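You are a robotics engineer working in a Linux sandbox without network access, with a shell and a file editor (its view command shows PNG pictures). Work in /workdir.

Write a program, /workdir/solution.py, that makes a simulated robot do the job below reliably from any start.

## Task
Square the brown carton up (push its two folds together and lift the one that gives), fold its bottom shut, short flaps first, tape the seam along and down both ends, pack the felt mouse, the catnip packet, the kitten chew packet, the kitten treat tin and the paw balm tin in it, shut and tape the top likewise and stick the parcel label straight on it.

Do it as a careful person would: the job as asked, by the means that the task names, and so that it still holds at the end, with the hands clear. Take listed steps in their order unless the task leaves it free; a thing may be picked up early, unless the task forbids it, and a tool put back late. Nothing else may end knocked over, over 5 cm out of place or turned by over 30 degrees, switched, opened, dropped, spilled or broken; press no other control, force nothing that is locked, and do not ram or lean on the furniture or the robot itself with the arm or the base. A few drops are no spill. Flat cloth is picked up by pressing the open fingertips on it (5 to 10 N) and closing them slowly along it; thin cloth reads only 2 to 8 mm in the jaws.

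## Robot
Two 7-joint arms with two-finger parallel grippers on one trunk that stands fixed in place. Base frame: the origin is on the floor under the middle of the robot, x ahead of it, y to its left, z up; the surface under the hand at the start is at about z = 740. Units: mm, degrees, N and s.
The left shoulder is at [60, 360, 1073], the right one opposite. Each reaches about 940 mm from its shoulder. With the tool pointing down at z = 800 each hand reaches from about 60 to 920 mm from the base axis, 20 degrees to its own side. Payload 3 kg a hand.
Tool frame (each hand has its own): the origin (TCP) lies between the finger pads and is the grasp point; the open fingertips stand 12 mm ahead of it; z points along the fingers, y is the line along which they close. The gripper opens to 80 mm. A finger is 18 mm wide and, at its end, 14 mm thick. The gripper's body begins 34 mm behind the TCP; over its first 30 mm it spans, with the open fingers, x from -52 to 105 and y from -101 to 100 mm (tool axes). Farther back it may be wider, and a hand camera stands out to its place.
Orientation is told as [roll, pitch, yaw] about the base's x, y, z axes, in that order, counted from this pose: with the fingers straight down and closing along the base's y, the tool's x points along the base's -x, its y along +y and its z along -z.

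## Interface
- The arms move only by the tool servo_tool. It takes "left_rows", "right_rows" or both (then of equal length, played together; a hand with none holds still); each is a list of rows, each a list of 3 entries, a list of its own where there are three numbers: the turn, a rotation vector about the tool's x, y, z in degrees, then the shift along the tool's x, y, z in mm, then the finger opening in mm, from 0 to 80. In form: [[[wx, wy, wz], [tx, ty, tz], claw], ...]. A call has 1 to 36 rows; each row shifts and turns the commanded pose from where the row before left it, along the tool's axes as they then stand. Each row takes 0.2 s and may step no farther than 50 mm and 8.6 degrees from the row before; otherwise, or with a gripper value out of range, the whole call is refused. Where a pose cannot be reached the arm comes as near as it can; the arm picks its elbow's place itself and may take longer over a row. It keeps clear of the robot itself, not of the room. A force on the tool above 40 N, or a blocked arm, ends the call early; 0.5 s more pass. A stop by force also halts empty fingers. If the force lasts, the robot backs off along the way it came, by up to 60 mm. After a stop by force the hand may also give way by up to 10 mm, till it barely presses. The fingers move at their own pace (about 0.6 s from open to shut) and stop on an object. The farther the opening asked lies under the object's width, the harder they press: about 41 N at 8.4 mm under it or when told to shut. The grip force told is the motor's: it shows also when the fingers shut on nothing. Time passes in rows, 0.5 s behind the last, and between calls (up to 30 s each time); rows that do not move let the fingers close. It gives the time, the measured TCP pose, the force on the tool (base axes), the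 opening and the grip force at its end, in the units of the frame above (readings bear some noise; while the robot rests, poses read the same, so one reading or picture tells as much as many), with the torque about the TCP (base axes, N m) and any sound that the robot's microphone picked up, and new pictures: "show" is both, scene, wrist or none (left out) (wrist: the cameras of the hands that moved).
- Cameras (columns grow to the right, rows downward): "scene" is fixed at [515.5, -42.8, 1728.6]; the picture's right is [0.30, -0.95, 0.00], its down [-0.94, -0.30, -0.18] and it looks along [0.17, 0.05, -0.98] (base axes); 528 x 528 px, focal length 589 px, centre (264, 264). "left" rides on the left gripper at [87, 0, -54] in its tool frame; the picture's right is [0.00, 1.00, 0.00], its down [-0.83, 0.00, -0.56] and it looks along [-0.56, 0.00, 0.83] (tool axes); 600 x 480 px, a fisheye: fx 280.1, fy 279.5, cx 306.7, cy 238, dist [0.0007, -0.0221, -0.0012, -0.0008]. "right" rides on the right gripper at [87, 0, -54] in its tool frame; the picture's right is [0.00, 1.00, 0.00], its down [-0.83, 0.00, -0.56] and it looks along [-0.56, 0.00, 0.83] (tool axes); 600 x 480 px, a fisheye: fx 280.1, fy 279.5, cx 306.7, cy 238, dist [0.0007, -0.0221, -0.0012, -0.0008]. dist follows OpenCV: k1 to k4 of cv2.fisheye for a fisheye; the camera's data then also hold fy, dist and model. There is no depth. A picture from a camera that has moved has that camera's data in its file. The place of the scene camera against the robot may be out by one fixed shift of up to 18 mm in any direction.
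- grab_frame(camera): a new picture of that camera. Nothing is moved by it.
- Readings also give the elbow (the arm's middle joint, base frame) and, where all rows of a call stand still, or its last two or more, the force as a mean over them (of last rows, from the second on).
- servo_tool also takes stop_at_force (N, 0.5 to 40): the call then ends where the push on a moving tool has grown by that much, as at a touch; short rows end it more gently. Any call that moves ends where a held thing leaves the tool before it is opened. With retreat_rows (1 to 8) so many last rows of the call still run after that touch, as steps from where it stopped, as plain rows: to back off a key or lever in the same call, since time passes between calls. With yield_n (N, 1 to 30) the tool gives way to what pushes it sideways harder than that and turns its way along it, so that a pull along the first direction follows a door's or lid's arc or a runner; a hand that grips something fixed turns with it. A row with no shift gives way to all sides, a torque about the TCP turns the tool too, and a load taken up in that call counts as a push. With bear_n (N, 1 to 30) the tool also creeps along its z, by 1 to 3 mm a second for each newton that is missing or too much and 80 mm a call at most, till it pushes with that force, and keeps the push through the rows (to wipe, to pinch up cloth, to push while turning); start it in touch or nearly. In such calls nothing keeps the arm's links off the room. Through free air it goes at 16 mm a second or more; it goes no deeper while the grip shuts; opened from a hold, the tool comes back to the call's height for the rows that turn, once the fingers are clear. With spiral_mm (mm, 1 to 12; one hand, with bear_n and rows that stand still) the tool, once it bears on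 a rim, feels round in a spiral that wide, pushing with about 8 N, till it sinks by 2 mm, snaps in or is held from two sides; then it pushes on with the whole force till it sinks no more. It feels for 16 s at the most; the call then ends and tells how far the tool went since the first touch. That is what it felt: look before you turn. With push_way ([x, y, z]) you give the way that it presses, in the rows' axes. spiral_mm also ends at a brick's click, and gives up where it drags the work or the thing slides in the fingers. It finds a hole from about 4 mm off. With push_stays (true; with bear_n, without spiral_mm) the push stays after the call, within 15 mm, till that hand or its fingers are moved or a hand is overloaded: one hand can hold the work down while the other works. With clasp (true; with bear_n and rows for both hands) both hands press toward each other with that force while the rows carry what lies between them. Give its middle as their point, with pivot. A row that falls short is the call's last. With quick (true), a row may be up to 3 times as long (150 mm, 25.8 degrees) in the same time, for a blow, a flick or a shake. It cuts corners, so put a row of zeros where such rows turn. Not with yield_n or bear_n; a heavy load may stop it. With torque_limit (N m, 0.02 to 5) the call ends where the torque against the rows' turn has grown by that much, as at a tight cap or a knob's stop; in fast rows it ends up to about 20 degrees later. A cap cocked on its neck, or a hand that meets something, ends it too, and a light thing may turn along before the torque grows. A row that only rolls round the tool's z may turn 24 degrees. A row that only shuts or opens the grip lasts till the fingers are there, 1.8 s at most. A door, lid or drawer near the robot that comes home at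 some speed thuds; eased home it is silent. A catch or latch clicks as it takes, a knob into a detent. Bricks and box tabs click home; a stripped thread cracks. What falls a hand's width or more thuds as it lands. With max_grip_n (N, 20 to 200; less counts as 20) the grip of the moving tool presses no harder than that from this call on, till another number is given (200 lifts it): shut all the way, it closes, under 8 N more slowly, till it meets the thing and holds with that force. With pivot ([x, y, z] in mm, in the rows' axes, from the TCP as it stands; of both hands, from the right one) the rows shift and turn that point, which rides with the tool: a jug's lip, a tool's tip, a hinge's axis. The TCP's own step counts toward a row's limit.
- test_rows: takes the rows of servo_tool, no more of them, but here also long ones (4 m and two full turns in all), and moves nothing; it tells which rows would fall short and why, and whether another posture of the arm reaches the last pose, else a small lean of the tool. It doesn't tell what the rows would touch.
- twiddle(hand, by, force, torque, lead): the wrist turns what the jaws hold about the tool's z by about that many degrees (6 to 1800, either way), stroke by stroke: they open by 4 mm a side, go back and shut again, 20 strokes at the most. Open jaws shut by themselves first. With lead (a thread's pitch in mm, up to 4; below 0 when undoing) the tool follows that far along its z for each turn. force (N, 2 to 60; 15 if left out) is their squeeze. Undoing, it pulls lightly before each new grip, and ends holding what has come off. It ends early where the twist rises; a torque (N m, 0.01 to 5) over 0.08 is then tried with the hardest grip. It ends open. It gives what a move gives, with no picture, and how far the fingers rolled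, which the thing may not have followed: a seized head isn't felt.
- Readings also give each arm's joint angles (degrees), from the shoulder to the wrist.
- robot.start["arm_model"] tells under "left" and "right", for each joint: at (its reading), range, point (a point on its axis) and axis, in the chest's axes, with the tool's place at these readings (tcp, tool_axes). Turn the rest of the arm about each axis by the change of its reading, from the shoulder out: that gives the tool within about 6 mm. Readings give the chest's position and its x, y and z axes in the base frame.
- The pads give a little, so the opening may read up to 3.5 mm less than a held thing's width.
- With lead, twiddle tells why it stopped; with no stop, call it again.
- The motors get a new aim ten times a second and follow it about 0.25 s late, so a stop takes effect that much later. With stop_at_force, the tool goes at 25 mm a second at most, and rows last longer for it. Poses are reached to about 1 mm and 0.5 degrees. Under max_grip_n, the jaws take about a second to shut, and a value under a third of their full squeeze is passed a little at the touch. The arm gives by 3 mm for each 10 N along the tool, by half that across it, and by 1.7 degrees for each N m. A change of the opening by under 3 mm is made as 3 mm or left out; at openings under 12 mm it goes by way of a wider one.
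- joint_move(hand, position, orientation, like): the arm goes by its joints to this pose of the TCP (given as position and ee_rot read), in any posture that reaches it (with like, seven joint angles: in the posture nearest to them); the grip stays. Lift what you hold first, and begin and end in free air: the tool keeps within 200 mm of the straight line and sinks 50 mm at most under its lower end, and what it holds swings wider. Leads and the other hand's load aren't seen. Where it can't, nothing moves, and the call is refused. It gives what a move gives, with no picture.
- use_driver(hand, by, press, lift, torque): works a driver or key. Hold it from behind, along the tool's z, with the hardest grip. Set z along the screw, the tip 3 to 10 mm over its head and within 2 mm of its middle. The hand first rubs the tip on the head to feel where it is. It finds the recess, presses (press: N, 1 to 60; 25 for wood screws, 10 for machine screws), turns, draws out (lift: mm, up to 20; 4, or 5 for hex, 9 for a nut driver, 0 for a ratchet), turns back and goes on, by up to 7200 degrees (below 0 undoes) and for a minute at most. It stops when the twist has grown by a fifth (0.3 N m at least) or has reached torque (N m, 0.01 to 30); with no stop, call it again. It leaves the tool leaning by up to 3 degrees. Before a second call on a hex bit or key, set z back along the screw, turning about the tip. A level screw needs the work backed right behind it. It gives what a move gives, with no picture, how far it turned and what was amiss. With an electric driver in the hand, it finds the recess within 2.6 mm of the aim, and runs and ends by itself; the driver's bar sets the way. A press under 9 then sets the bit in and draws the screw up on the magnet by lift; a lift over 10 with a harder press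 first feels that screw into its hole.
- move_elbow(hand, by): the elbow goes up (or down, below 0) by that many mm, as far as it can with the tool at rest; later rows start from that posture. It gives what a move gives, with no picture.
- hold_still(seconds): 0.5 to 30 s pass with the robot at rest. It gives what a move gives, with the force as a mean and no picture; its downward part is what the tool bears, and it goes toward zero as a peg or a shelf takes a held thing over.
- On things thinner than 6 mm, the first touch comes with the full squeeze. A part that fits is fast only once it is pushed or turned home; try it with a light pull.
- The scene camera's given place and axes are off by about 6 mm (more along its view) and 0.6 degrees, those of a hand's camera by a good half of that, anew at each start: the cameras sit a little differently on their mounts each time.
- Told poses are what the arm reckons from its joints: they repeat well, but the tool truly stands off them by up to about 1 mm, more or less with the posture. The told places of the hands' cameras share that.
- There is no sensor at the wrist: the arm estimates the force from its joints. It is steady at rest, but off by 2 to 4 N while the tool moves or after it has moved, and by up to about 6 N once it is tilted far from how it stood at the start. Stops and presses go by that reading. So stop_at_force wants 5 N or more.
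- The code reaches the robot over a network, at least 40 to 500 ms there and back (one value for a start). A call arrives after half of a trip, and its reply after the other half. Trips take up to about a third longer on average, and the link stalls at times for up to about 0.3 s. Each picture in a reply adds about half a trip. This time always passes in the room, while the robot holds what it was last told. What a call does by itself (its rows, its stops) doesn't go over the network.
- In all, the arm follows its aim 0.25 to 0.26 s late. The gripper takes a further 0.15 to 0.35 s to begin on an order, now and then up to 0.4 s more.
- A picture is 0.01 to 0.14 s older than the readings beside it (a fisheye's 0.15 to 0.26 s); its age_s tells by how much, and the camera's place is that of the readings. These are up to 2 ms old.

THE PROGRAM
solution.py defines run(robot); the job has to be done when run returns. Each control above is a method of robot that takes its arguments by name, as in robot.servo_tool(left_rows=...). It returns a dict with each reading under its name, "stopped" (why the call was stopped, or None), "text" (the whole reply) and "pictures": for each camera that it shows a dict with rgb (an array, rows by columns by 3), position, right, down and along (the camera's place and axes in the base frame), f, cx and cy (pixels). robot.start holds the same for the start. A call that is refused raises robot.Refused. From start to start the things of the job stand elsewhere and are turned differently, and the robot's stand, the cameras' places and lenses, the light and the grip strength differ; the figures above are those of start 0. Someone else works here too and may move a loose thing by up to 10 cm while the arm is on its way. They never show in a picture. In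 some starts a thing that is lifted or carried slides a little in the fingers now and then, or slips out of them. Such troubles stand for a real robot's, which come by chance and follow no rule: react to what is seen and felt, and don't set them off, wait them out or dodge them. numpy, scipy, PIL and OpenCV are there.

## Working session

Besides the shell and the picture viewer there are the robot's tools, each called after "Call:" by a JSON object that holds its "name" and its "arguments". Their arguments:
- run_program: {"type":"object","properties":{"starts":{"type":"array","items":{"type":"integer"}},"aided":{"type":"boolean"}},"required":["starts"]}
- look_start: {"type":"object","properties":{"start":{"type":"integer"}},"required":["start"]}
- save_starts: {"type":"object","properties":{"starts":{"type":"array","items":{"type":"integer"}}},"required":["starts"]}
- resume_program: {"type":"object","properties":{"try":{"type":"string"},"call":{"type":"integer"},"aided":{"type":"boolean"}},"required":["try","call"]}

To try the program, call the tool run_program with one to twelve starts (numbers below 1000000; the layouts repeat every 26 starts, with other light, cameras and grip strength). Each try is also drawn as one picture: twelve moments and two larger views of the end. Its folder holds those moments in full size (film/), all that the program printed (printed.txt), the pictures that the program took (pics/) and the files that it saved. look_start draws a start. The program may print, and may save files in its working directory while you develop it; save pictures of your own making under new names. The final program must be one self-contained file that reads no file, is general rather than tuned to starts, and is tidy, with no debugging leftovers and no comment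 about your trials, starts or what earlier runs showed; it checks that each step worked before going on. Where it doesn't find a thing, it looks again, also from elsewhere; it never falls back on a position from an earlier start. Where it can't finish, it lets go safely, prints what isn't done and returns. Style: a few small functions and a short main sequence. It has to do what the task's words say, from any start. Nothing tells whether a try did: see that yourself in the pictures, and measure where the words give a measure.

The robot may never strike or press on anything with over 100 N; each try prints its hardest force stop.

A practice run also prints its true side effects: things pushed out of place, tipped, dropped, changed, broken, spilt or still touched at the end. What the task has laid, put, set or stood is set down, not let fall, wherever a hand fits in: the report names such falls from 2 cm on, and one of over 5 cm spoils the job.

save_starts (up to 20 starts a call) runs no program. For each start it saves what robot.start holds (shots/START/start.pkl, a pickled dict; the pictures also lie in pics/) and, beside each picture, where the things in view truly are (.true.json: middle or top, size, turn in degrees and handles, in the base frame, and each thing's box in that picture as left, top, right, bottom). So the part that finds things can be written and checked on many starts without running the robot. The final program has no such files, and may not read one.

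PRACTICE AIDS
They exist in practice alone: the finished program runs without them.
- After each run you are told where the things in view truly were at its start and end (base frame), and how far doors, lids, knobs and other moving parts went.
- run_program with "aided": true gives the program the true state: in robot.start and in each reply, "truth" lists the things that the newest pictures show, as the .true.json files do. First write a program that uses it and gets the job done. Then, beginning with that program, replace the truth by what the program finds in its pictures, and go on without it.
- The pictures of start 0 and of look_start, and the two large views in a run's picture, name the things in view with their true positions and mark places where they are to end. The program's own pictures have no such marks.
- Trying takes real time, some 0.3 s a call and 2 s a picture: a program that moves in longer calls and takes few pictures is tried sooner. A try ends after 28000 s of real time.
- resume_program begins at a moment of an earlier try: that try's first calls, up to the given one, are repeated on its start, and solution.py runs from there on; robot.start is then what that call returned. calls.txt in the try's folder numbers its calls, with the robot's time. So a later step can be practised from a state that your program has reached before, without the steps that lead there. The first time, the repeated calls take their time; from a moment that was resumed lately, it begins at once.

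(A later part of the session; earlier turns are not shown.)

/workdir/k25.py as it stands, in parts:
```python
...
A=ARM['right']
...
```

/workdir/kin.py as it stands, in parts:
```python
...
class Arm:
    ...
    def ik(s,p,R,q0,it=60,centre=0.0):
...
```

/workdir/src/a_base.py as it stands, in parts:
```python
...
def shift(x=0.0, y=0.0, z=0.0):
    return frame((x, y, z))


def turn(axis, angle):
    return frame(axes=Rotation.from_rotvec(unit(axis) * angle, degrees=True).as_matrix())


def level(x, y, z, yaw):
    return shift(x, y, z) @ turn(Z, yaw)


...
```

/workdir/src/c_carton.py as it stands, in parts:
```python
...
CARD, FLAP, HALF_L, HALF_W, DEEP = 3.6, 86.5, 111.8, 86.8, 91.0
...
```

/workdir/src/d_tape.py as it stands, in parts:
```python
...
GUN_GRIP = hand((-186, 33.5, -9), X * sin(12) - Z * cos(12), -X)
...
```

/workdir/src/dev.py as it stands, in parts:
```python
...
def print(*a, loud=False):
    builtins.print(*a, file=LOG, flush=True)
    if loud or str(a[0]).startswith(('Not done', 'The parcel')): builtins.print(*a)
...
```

```bash
cd /workdir && cat > k29.py <<'E'
from k25 import *
for z in (916.5,832.5):
  for start in (138,133):
    for dx in (0,4,8,12):
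      s=''
      for yaw in (-23,-21.5,-20,-18.5,-17):
        for dy in (0,8):
          box=level(581+dx,-115+dy,z,yaw); P=box @ shift(start, 0, CARD / 2 -38) @ turn(Y, 136) @ turn(X, 90) @ GUN_GRIP
          q,e=A.ik(P[:3,3],P[:3,:3],[-12,55,10,63,80,68,100]); s+=' %3d%-3s'%(q[3],'!%d'%e if e>1 else '')
        s+='|'
      print(z,start,dx,s)
E
python3 k29.py; grep -h -A2 "^shut #" runs/07[79]_*/log.txt | grep carton | cut -c1-60 | awk '{print $6,$7,$8,$9}' | tr '\n' ';' | head -c 1500
```

```text
916.5 138 0   67     67   |  64     64   |  61     61   |  58     58   |  54     54   |
916.5 138 4   65     66   |  62     63   |  59     59   |  56     56   |  52     52   |
916.5 138 8   64     64   |  61     61   |  57     57   |  53     53   |  49     49   |
916.5 138 12   62     62   |  59     59   |  55     55   |  51     51   |  46     46   |
916.5 133 0   69     69   |  66     66   |  63     63   |  60     60   |  57     57   |
916.5 133 4   67     68   |  64     65   |  61     62   |  58     58   |  54     55   |
916.5 133 8   66     66   |  63     63   |  60     60   |  56     56   |  52     52   |
916.5 133 12   64     64   |  61     61   |  58     58   |  54     54   |  50     50   |
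832.5 138 0   62     62   |  59     59   |  55     56   |  52     52   |  47     47   |
832.5 138 4   60     61   |  57     57   |  53     53   |  49     49   |  44     44   |
832.5 138 8   59     59   |  55     55   |  51     51   |  46     46   |  40     40   |
832.5 138 12   57     57   |  53     53   |  48     48   |  43     43   |  35     35   |
832.5 133 0   64     64   |  61     61   |  58     58   |  54     54   |  50     50   |
832.5 133 4   63     63   |  59     59   |  56     56   |  52     52   |  48     48   |
832.5 133 8   61     61   |  57     58   |  54     54   |  49     50   |  44     45   |
832.5 133 12   59     59   |  55     55   |  51     51   |  47     47   |  41     41   |
[ 584. -118.7 -16.7;[ 587.3 -107.2 -17.2;[ 584.5 -128.2 -17.8;[ 585.2 -112.9 -16.7;[ 587.5 -123.6 -19.5;[ 583.3 -118.5 -19.4;[ 583. -117.4 -18.;[ 584.9 -112. -18.;[ 583.5 -119.1 -18.9;[ 590.8 -119.9 -16.5;[ 586.6 -109.5 -17.4;[ 583.5 -115.9 -19.3;[ 583. -117.5 -19.8;[ 582.9 -120.4 -17.1;[ 585.2 -110.2 -17.8;[ 582.5 -118.4 -17.6;[ 585.7 -110.2 -17.8;[ 588.8 -124.9 -21.5;[ 580.9 -122.8 -21.8;[ 591.1 -116.3 -17.2;[ 587.4 -110.3 -18.;[ 591.6 -123.2 -17.6;[ 584.8 -113.5 -17.2;[ 586.7 -117.4 -17.4;[ 586.6 -110.9 -17.8;[ 586.3 -119.9 -17.5;[ 587.1 -110.1 -16.5;[ 591.6 -117.1 -18.3;[ 584.2 -111.5 -18.5;[ 587. -132.4 -19.9;[ 585.6 -121.3 -17.4;[ 585.8 -111. -17.4;[ 578.5 -116. -18.9;[ 588.3 -123.5 -16.8;[ 585.1 -111.1 -17.1;[ 584.4 -116.3 -18.1;
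```

```bash
cd /workdir && cat b.sh ed.py && wc -l src/* && cat src/a_base.py src/dev.py src/b_eyes.py
```

```text
cat src/a_base.py src/dev.py $(ls src/[b-y]_*.py) ${1:-src/z_main.py} > solution.py; python3 -c "import ast;ast.parse(open('solution.py').read())"
def sub(f,a,b):
    f='src/'+f+'.py'; s=open(f).read(); assert s.count(a)==1,(f,a,s.count(a)); open(f,'w').write(s.replace(a,b))
def cut(f,a,b,new):
    f='src/'+f+'.py'; s=open(f).read(); i=s.index(a); j=s.index(b,i+1) if b else len(s); open(f,'w').write(s[:i]+new+s[j:])
  190 src/a_base.py
  196 src/b_eyes.py
  386 src/c_carton.py
  138 src/d_tape.py
   65 src/dev.py
  251 src/e_pack.py
   88 src/f_label.py
   80 src/z_main.py
 1394 total
from collections import namedtuple
from contextlib import suppress
from functools import partial
from types import SimpleNamespace

import cv2
import numpy as np
from scipy.ndimage import gaussian_filter1d
from scipy.spatial.transform import Rotation

# Poses are 4x4 matrices; lengths are in mm, angles in degrees.
X, Y, Z = np.eye(3)
HANDS = ('left', 'right')
TABLE = 740.0
FREE = 32  # The length of a row in free air.


class Trouble(Exception):
    """A step did not work."""


def sin(a):
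    return np.sin(np.radians(a))


def cos(a):
    return np.cos(np.radians(a))


def unit(v):
    return np.asarray(v, float) / np.linalg.norm(v)


def frame(point=(0, 0, 0), axes=np.eye(3)):
    pose = np.eye(4)
    pose[:3, :3], pose[:3, 3] = axes, point
    return pose


def shift(x=0.0, y=0.0, z=0.0):
    return frame((x, y, z))


def turn(axis, angle):
    return frame(axes=Rotation.from_rotvec(unit(axis) * angle, degrees=True).as_matrix())


def level(x, y, z, yaw):
    return shift(x, y, z) @ turn(Z, yaw)


def heading(pose):
    return np.degrees(np.arctan2(pose[1, 0], pose[0, 0]))


def apply(pose, points):
    return np.asarray(points, float) @ pose[:3, :3].T + pose[:3, 3]


def inverse(pose):
    return np.linalg.inv(pose)


def along(base, x=0.0, y=0.0, z=0.0):
    """A shift along the axes of `base`."""
    return frame(base[:3, :3] @ (x, y, z))


def swing(pose):
    return Rotation.from_matrix(pose[:3, :3]).as_rotvec(degrees=True)


def between(a, b, part):
    turned = Rotation.from_rotvec(swing(inverse(a) @ b) * part, degrees=True).as_matrix()
    return frame(a[:3, 3] + (b[:3, 3] - a[:3, 3]) * part, a[:3, :3] @ turned)


def hand(point, pointing=-Z, camera=-X, touch=(0, 0, 0)):
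    """The tool pose that puts the tool's own point `touch` at `point`."""
    z = unit(pointing)
    x = unit(camera - z * (z @ camera))
    return frame(point, np.column_stack([x, np.cross(z, x), z])) @ frame(-np.array(touch, float))


TIP, BACK_EDGE = (0, 0, 12), (-9, 0, 12)
DOWN = hand((0, 0, 0))


class Arms:
    """Moves the hands along poses and keeps the newest readings."""

    def __init__(self, robot):
        self.robot, self.last = robot, dict(robot.start)
        self.claw = {h: min(80.0, self.last[h + '_width']) for h in HANDS}
        self.aim = {h: self.pose(h) for h in HANDS}
        self.camera_offset = {h: np.zeros(3) for h in HANDS}
        self.heard = ''

    def pose(self, h):
        axes = Rotation.from_euler('xyz', self.last[h + '_ee_rot'], degrees=True).as_matrix()
        return frame(self.last[h + '_position'], axes) @ DOWN

    def force(self, h):
        return np.array(self.last[h + '_wrist_force'])

    def width(self, h):
        return self.last[h + '_width']

    def holds(self, h):
        return self.width(h) > self.claw[h] + 1.5

    def call(self, control, **arguments):
        try:
            reply = getattr(self.robot, control)(**arguments)
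        except self.robot.Refused as why:
            raise Trouble('the robot refused a move: %s' % why)
        self.last.update(reply)
        self.heard += ''.join(line for line in reply['text'].split('\n') if line.startswith('heard'))
        note(self, reply)  # DEV
        return reply

    def move(self, step=FREE, angle=8, feel=None, grip=None, **ways):
        """Lead each named hand through its list of poses, or of (pose, opening), in step with the other.

        With `feel` the move ends at a touch of that force, and True tells so."""
        ways = {h: way if isinstance(way, list) else [way] for h, way in ways.items()}
        track = {h: [(self.aim[h], self.claw[h])] for h in ways}
        for i in range(max(map(len, ways.values()))):
            goal = {h: way[min(i, len(way) - 1)] for h, way in ways.items()}
            goal = {h: g if isinstance(g, tuple) else (g, track[h][-1][1]) for h, g in goal.items()}
            gaps = [inverse(track[h][-1][0]) @ goal[h][0] for h in ways]
            count = int(max(max(np.linalg.norm(g[:3, 3]) / step, np.linalg.norm(swing(g)) / angle) for g in gaps) - 1e-6) + 1
            for h in ways:
                start = track[h][-1][0]
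                track[h] += [(between(start, goal[h][0], (k + 1) / count), goal[h][1]) for k in range(count)]
        options = {name: value for name, value in (('stop_at_force', feel), ('max_grip_n', grip)) if value}
        for first in range(0, len(track[next(iter(ways))]) - 1, 36):
            for h in ways:
                part = track[h][first:first + 37]
                gaps = [inverse(a[0]) @ b[0] for a, b in zip(part, part[1:])]
                options[h + '_rows'] = [[swing(g).tolist(), g[:3, 3].tolist(), float(p[1])] for g, p in zip(gaps, part[1:])]
                self.aim[h], self.claw[h] = part[-1]
            reply = self.call('servo_tool', **options)
            if reply['stopped'] or 'short by' in reply['text']:
                self.aim.update({h: self.pose(h) for h in ways})
                if feel and reply['stopped']:
                    return True
                raise Trouble(reply['stopped'] or 'a pose was out of reach')
        return False

    def go(self, step=FREE, **ways):
        """Move through free air; there the readings tell where the hands are really aimed."""
        self.move(step, **ways)
        for h in ways:
            self.aim[h] = frame(self.pose(h)[:3, 3], between(self.aim[h], self.pose(h), 0.5)[:3, :3])

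    def travel(self, h, pose, opening=None, step=FREE):
        """Go to a pose with the fingers downward, turning the way round that the wrist allows."""
        stop = -55 if h == 'left' else 55
        old, new = [(heading(p) - stop) % 360 + stop for p in (self.aim[h], pose)]
        half = level(*(self.aim[h] + pose)[:3, 3] / 2, (old + new) / 2) @ turn(X, 180)
        way = [half, pose] if abs(new - old) > 150 else [pose]
        self.go(step, **{h: [(p, self.claw[h] if opening is None else opening) for p in way]})

    def nudge(self, step=FREE, **offsets):
        self.move(step, **{h: frame(offset) @ self.aim[h] for h, offset in offsets.items()})

    def touch(self, h, reach, press=0.0):
        """Sink slowly by `reach` at the most, till the hand meets something, and then by `press` more."""
        if not self.move(1.5, feel=5, **{h: shift(z=-reach) @ self.aim[h]}):
            raise Trouble('the hand met nothing where it should have')
        if press:
            self.nudge(2, **{h: -press * Z})

    def jaws(self, h, opening, grip=None):
        """Open or shut a hand, wait for the fingers to come to rest and tell how far apart they are."""
        for _ in range(5):
            before = self.width(h)
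            self.move(grip=grip, **{h: (self.aim[h], opening)})
            if abs(self.width(h) - before) < 0.5 or abs(self.width(h) - opening) < 0.7:
                break
        return self.width(h)

    def jump(self, h, pose, posture):
        """Go through free air by the joints, into the posture nearest to the given one."""
        angles = Rotation.from_matrix((pose @ DOWN)[:3, :3]).as_euler('xyz', degrees=True)
        self.call('joint_move', hand=h, position=pose[:3, 3].tolist(), orientation=angles.tolist(), like=list(posture))
        self.aim[h] = self.pose(h)


import pickle, warnings, sys, traceback, builtins
warnings.simplefilter('ignore')
np.set_printoptions(precision=1, suppress=True, linewidth=200)
TIGHT = {}; COUNT = [0]; SAVED = [0]; QUALITY = [0]; FITS = []; SEEN = {'truth': {}, 'pics': {}, 'poses': {}}
LOG = open('log.txt', 'w')
def print(*a, loud=False):
    builtins.print(*a, file=LOG, flush=True)
    if loud or str(a[0]).startswith(('Not done', 'The parcel')): builtins.print(*a)
def note(a, rep):
    COUNT[0] += 1
    if rep.get('pictures'):
        SEEN['truth'].update({e['name']: e for e in rep.get('truth', [])})
        for h, p in rep['pictures'].items(): SEEN['pics'][h] = dict(p, rgb=cv2.imencode('.png', p['rgb'])[1]); SEEN['poses'][h] = a.pose(h) if h in HANDS else None
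    for h in HANDS:
        q = np.array(a.last[h + '_joint angles']); m = np.minimum(q - (-164, -99, -164, 6, -164, -33, -209), (164, 99, 164, 174, 164, 179, 119) - q)
        key = (h, m.argmin()) if m.min() < 8 else None
        if key and key != TIGHT.get(h): print('   #%d tight %s' % (COUNT[0], h), q.round().astype(int), [f.name for f in traceback.extract_stack() if f.name not in ('call', 'move', 'go', 'note', 'nudge', 'to')][-1])
        TIGHT[h] = key
    for l in rep.get('text', '').split('\n'):
        if l.strip() and not l.startswith(('clock', 'left_', 'right_', 'chest', 'stops so far', 'left joints', 'right joints', 'hardest press', 'heard: rip', 'taken')) and '.png' not in l and 'as much as was asked' not in l: print('   #%d NOTE' % COUNT[0], l[:200])
def show(a, tag='', hs=HANDS, q=False):
    print(tag, '#%d t=%.0f' % (COUNT[0], a.last['clock']), *['%s%s F%s w%.0f%s' % (h[0], a.pose(h)[:3, 3], a.force(h), a.width(h), ' q%s' % np.round(a.last[h + '_joint angles']).astype(int) if q else '') for h in hs])
def tbox(T):
    c = T['brown carton']; yaw = (c['yaw'] + 90) % 180 - 90; F = level(*c['centre'], yaw)
    W = {k.split()[2]: apply(inverse(F), e['centre']) for k, e in T.items() if k.endswith('wall')}
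    if 'back' in W: sk = np.degrees(np.arcsin(W['back'][0] / 170))
    elif W: w = next(iter(W.values())); sk = np.degrees(np.arcsin((w[0] - np.sign(w[0]) * 111.8) / 85))
    else: sk = 0
    return np.array([*apply(F, (85 * sin(sk), 85 * cos(sk) + 1.8, 0))[:2], yaw, sk])
def tflaps(T):
    return ' '.join('%s%d' % (''.join(w[0] for w in k.split()[2:4]), e['now']) for k, e in sorted(T.items()) if k.endswith('flap') and 'now' in e)
def report(a, name, found):
    T = SEEN['truth']; SAVED[0] += 1; err = ''
    if hasattr(found, 'top'): found = found.top
    if found is not None and np.ndim(found) == 2: found = np.array(spot(found))
    try:
        if name == 'carton': err = '%s %s' % (found[:4] - tbox(T), tflaps(T))
        elif name == 'lying carton': c = T['brown carton']; err = found[:3] - (*c['centre'][:2], c['yaw'] + 90)
        elif name == 'carton on its end': err = left_flap_tip(on_end_wall(*found), found[3], found[2])[:3, 3] + 43.3 * X - T['brown carton back top flap']['centre']
        elif name == 'tape gun': g = T['blue tape gun']; err = (level(*found[:2], 0, found[2]) @ shift(-141.5, 50.5))[:2, 3] - g['centre'][:2]
        elif name.startswith('label'): err = found[:2] - T['parcel label']['centre'][:2]
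        elif name in T: err = found[:2] - T[name]['centre'][:2]
    except Exception: pass
    print('SEE %d #%d t=%.0f %s %s q%.2f err %s' % (SAVED[0], COUNT[0], a.last['clock'], name, found, QUALITY[0], err), *(sorted(FITS, key=lambda f: -f[4])[:2] if name.endswith(('tin', 'packet')) else ()), 'tilt %d' % T[name]['tilt'] if T.get(name, {}).get('tilt') else ''); FITS.clear()
    pickle.dump(dict(SEEN, tag=name, found=found, offset=a.camera_offset, width={h: a.width(h) for h in HANDS}), open('v%03d_%s.pkl' % (SAVED[0], name.split()[-1]), 'wb'))
    LAST[0] = T; QUALITY[0] = 0
    for k in SEEN: SEEN[k] = {}
LAST = [{}]
def packed(a, box):
    print('   packed', *['%s%s y%d t%d' % (g.name.split()[-2], apply(inverse(box), LAST[0][g.name]['centre']).round(), LAST[0][g.name]['yaw'], LAST[0][g.name].get('tilt', 0)) for g in GOODS if g.name in LAST[0] and LAST[0][g.name]['centre'][1] < 50])
def fail(a, why):
    print('FAILED #%d t=%.0f' % (COUNT[0], a.last['clock']), str(why)[:90], '|', ' < '.join('%s:%d' % (f.name, f.lineno) for f in traceback.extract_tb(why.__traceback__)[:0:-1]), loud=True)
    show(a, 'end', q=True)
    for cam in HANDS + ('scene',): a.call('grab_frame', camera=cam)
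    report(a, 'failed', None)
def peek(a, tag, cams=('scene',)):
    for c in cams: a.call('grab_frame', camera=c)
    T = SEEN['truth']
    if 'brown carton' not in T: return report(a, tag, None)
    box = tbox(T); L = T.get('parcel label')
    print('peek', tag, box, L and (apply(inverse(level(*box[:2], 834.3, box[2])), L['centre']), L['yaw'] - box[2] + 90, L.get('tilt')), *['%s F%s w%.1f' % (h[0], a.force(h), a.width(h)) for h in HANDS], loud=True)
    report(a, tag, None)
def checkpoint(a, work, name):
    state = {k: tuple(v) if isinstance(v, tuple) else v for k, v in vars(work).items()}
    pickle.dump((name, state, a.camera_offset, a.claw), open('ck%d.pkl' % COUNT[0], 'wb')); print('STEP #%d t=%.0f %s' % (COUNT[0], a.last['clock'], name))
# Seeing. A model is a function of a few numbers that gives a thing's edges and the blocks that may hide them.
# A block is a frame with half sizes.
def grid(*sides):
    return np.stack(np.meshgrid(*sides, indexing='ij'), -1).reshape(-1, len(sides))


CORNERS = grid((-1, 1), (-1, 1), (-1, 1))
BLOCK_EDGES = np.array([(a, b) for a in CORNERS for b in CORNERS if (b - a).sum() == np.abs(b - a).sum() == 2])


def solid(*blocks):
    return np.vstack([apply(middle, BLOCK_EDGES * half) for middle, half in blocks]), blocks


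def ring(middle, radius):
    points = apply(middle, [(radius * cos(a), radius * sin(a), 0) for a in range(0, 361, 20)])
    return np.stack([points[:-1], points[1:]], 1)


def gap(points, blocks):
    """How near the points come to any of the blocks; below 0 they are inside one."""
    outside = [np.abs(apply(inverse(middle), points)) - half for middle, half in blocks]
    return min((np.linalg.norm(np.maximum(out, 0), axis=1) + np.minimum(out.max(1), 0)).min() for out in outside)


def hand_outline(pose, opening):
    out = opening / 2 + 14
    return apply(pose, np.vstack([grid((-9, 9), (-out, -out + 14, out - 14, out), (12, -10)), grid((-9, 9), (-out - 10, out + 10), (-20,)),
                                  grid((-31, 0, 31), np.linspace(-102, 102, 13), (-34, -60, -90)), grid((-60, 74, 108), (-15, 15), (-41, -75)),
                                  grid((-50, 0, 50), (-50, 0, 50), (-113, -160, -210))]))


class View:
    """A picture of a hand's fisheye camera, which sits `offset` from its told place (tool axes)."""

    def __init__(self, picture, tool, offset=np.zeros(3)):
        self.lens, self.tool = picture, tool
        u, _, v = np.linalg.svd([picture['right'], picture['down'], picture['along']])
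        self.axes, self.place = u @ v, picture['position'] + tool[:3, :3] @ offset
        self.tone = cv2.GaussianBlur(np.log(np.ascontiguousarray(picture['rgb'], np.float32) + 10), (0, 0), 0.7)

    def project(self, points):
        x, y, z = np.moveaxis((points - self.place) @ self.axes.T, -1, 0)
        radius = np.hypot(x, y) + 1e-9
        angle = np.minimum(np.arctan2(radius, z), 1.6)
        scale = angle * np.polyval([*self.lens['dist'][::-1], 1], angle ** 2) / radius
        return np.stack([self.lens['cx'] + self.lens['f'] * x * scale, self.lens['cy'] + self.lens['fy'] * y * scale], -1)

    def sees(self, points, blocks=()):
        pixels = self.project(points)
        seen = (np.linalg.norm(pixels - (self.lens['cx'], self.lens['cy']), axis=-1) < 285) & (4 < pixels[..., 1]) & (pixels[..., 1] < 405)
        for middle, half in blocks:
            eye = apply(inverse(middle), self.place)
            way = apply(inverse(middle), points) - eye + 1e-9
            near, far = np.sort([(side * (np.array(half) - 0.1) - eye) / way for side in (-1, 1)], axis=0)
            seen &= ~((near.max(-1) < far.min(-1)) & (near.max(-1) < 1))
        return seen

    def pale(self, points):
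        """Whether the points look much paler than the picture as a whole."""
        return np.median(sample(self.tone, self.project(points))[:, 2]) > np.median(self.tone[100:400, 150:450, 2]) + 0.4

    def patches(self, hues, strength, z):
        """The patches of a colour at a height over the table, largest first: x, y, direction, length and width.

        The colour's range of hues and its least strength count from what most of the table looks like."""
        points = grid(range(440, 920, 2), range(-640, 520, 2), (z,)).reshape(240, -1, 3)
        tone, seen = sample(self.tone, self.project(points)), self.sees(points)
        tints = tone[..., 0] - tone[..., 1] + 1j * (tone[..., 2] - tone[..., 1])
        tints -= np.median(tints[seen].real) + 1j * np.median(tints[seen].imag)
        hue = np.angle(tints, deg=True) % 360
        mask = np.uint8((hues[0] < hue) & (hue < hues[1]) & (np.abs(tints) > strength) & seen)
        for step, size in ((cv2.MORPH_CLOSE, 9), (cv2.MORPH_OPEN, 7)):
            mask = cv2.morphologyEx(mask, step, cv2.getStructuringElement(cv2.MORPH_ELLIPSE, (size, size)))
        found = []
        for outline in sorted(cv2.findContours(mask, cv2.RETR_EXTERNAL, cv2.CHAIN_APPROX_NONE)[0], key=cv2.contourArea, reverse=True):
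            (column, row), (across, down), angle = cv2.minAreaRect(outline)
            found.append((440 + 2 * row, 2 * column - 640, 90 * (across > down) - angle, 2 * max(across, down), 2 * min(across, down)))
        return found


def sample(image, pixels):
    rows = pixels.astype(np.float32).reshape(len(pixels), -1, 2)
    return cv2.remap(image, rows, None, cv2.INTER_LINEAR, borderMode=cv2.BORDER_REPLICATE).reshape(*pixels.shape[:-1], 3)


def edge_profiles(views, model, numbers, spread, reach=60):
    """For each visible piece of the model's edges: how strong an edge the picture has at each distance beside it,
    and by how many pixels the piece moves for a change of each number by its spread."""
    edges, blocks = model(*numbers)
    counts = np.round(np.linalg.norm(edges[:, 1] - edges[:, 0], axis=1) / 15 + 0.15).astype(int)
    which = np.repeat(range(len(edges)), counts)
    parts = (np.concatenate([np.arange(n) for n in counts])[:, None] + np.linspace(0.1, 0.9, 5)) / counts[which, None]

    def pieces(edges):
        return edges[which, :1] + parts[..., None] * (edges[which, 1:] - edges[which, :1])

    points, moved = pieces(edges), np.array([pieces(model(*numbers + step)[0])[:, 2] for step in np.diag(spread) / 20])
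    profiles, slopes = [np.zeros((0, 2 * reach + 1))], [np.zeros((0, len(numbers)))]
    for view in views:
        pixels = view.project(points)
        run = pixels[:, -1] - pixels[:, 0]
        length = np.linalg.norm(run, axis=1)
        seen = view.sees(points[:, 2], blocks) & (length > 4)
        if seen.any():
            normal = run[seen, ::-1] * (1, -1) / length[seen, None]
            strips = sample(view.tone, pixels[seen, :, None] + np.arange(-reach - 1, reach + 2)[:, None] * normal[:, None, None]).mean(1)
            contrast = np.linalg.norm(strips[:, 2:] - strips[:, :-2], axis=2)
            profiles.append(contrast / (contrast + 0.12))
            slopes.append(20 * np.einsum('kpi,pi->pk', view.project(moved[:, seen]) - pixels[seen, 2], normal))
    return np.vstack(profiles), np.vstack(slopes)


def fit(views, model, guess, spread, scales=(1, 0.5, 0.25, 0.1)):
    """The numbers near `guess` at which the model's edges lie best on those in the pictures, and how well they do."""
    numbers, spread, chance = np.array(guess, float), np.array(spread, float), np.random.default_rng(0)
    fewest = max(4, len(model(*numbers)[0]) / 3)
    for scale in scales:
        profiles, slopes = edge_profiles(views, model, numbers, spread)
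        if len(profiles) < fewest:
            return numbers, 0.0
        rows, reach = np.arange(len(profiles)) * profiles.shape[1], profiles.shape[1] // 2
        profiles -= gaussian_filter1d(profiles, 6)
        middle, width = np.zeros(len(numbers)), np.full(len(numbers), float(scale))
        for _ in range(8):
            soft = gaussian_filter1d(profiles, np.clip(np.median(np.linalg.norm(slopes * width, axis=1)) / 4, 0.5, 2.5))
            steps = middle + width * chance.normal(size=(1000, len(numbers)))
            places = np.clip(np.rint(steps @ slopes.T).astype(int), -reach, reach) + reach + rows
            scores = soft.take(places).mean(1) - 0.002 * (((numbers - guess) / spread + steps) ** 2).sum(1)
            best = steps[np.argsort(-scores)[:30]]
            middle, width = best.mean(0), 0.2 * width + 0.9 * best.std(0)
        numbers = numbers + middle * spread
    return numbers, scores.max()


def best_fit(views, model, guesses, spread):
    rough = max((fit(views, model, guess, spread, (1, 0.4)) for guess in guesses), key=lambda found: found[1])
    return fit(views, model, rough[0], np.array(spread) / 3)


def around(guess, offsets):
    return guess + np.pad(offsets, ((0, 0), (0, len(guess) - 3)))


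def locate(views, model, guesses, spread, sure, loose=True):
    """Fit a model whose first numbers are x, y and yaw; unless a loose thing surely is near a guess, search all round."""
    def search(offsets, spread):
        return best_fit(views, model, np.vstack([around(guess, offsets) for guess in guesses]), spread)

    found = search(np.vstack([CORNERS[[0, 3, 5, 6]], [0, 0, 0]]) * spread[:3], spread)
    if loose and found[1] < sure:
        steps = range(-90, 91, 45)
        wide = search(grid(steps, steps, (-16, 0, 16)), (20, 20, 7, *spread[3:]))
        print('   wide search', found, wide)  # DEV
        found = wide if wide[1] > 1.2 * found[1] else found
    QUALITY[0] = found[1]  # DEV
    return found[0] if found[1] > 0.7 * sure else None


def look(arms, h):
    return View(arms.call('grab_frame', camera=h)['pictures'][h], arms.pose(h), arms.camera_offset[h])


def find(arms, name, finder, free, busy=()):
    """What `finder` makes of the hands' views; if it finds nothing, the free hands look again from elsewhere."""
    home = {h: arms.aim[h] for h in free}
    for offset in ((0, 0, 0), (-30, 0, 40), (30, 0, 70)):
        if any(offset):
            arms.go(**{h: frame(offset) @ home[h] for h in free})
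        found = finder([look(arms, h) for h in free + busy])
        report(arms, name, found)  # DEV
        if found is not None:
            if any(offset):
                arms.go(**home)
            return found
    raise Trouble('the %s cannot be found' % name)


def home_in(thing, hover, see, place=lambda thing: thing):
    """Hover at a thing until a look from there finds it unmoved."""
    for _ in range(4):
        hover(thing)
        before, thing = thing, see()
        if np.linalg.norm((place(thing) - place(before))[:3, 3]) < 12:
            return thing
    raise Trouble('a thing does not stay where it is')


def calibrate(arms, h):
    """Tell where a camera really sits from where it sees the dark pads of its open jaws."""
    corners = [(9, 40.5, 8.6), (9, 49, 8.6), (9, 49, 1.5), (9, 49, -5.6), (0.5, 49, -5.6), (-7, 49, -5.6)]
    edges = np.array([np.array(pair) * (1, side, 1) for pair in zip(corners, corners[1:]) for side in (1, -1)])
    picture = arms.call('grab_frame', camera=h)['pictures'][h]
    return best_fit([View(picture, arms.pose(h))], lambda *offset: (apply(arms.pose(h), edges - offset), ()), 4 * CORNERS, (4, 4, 4))
```

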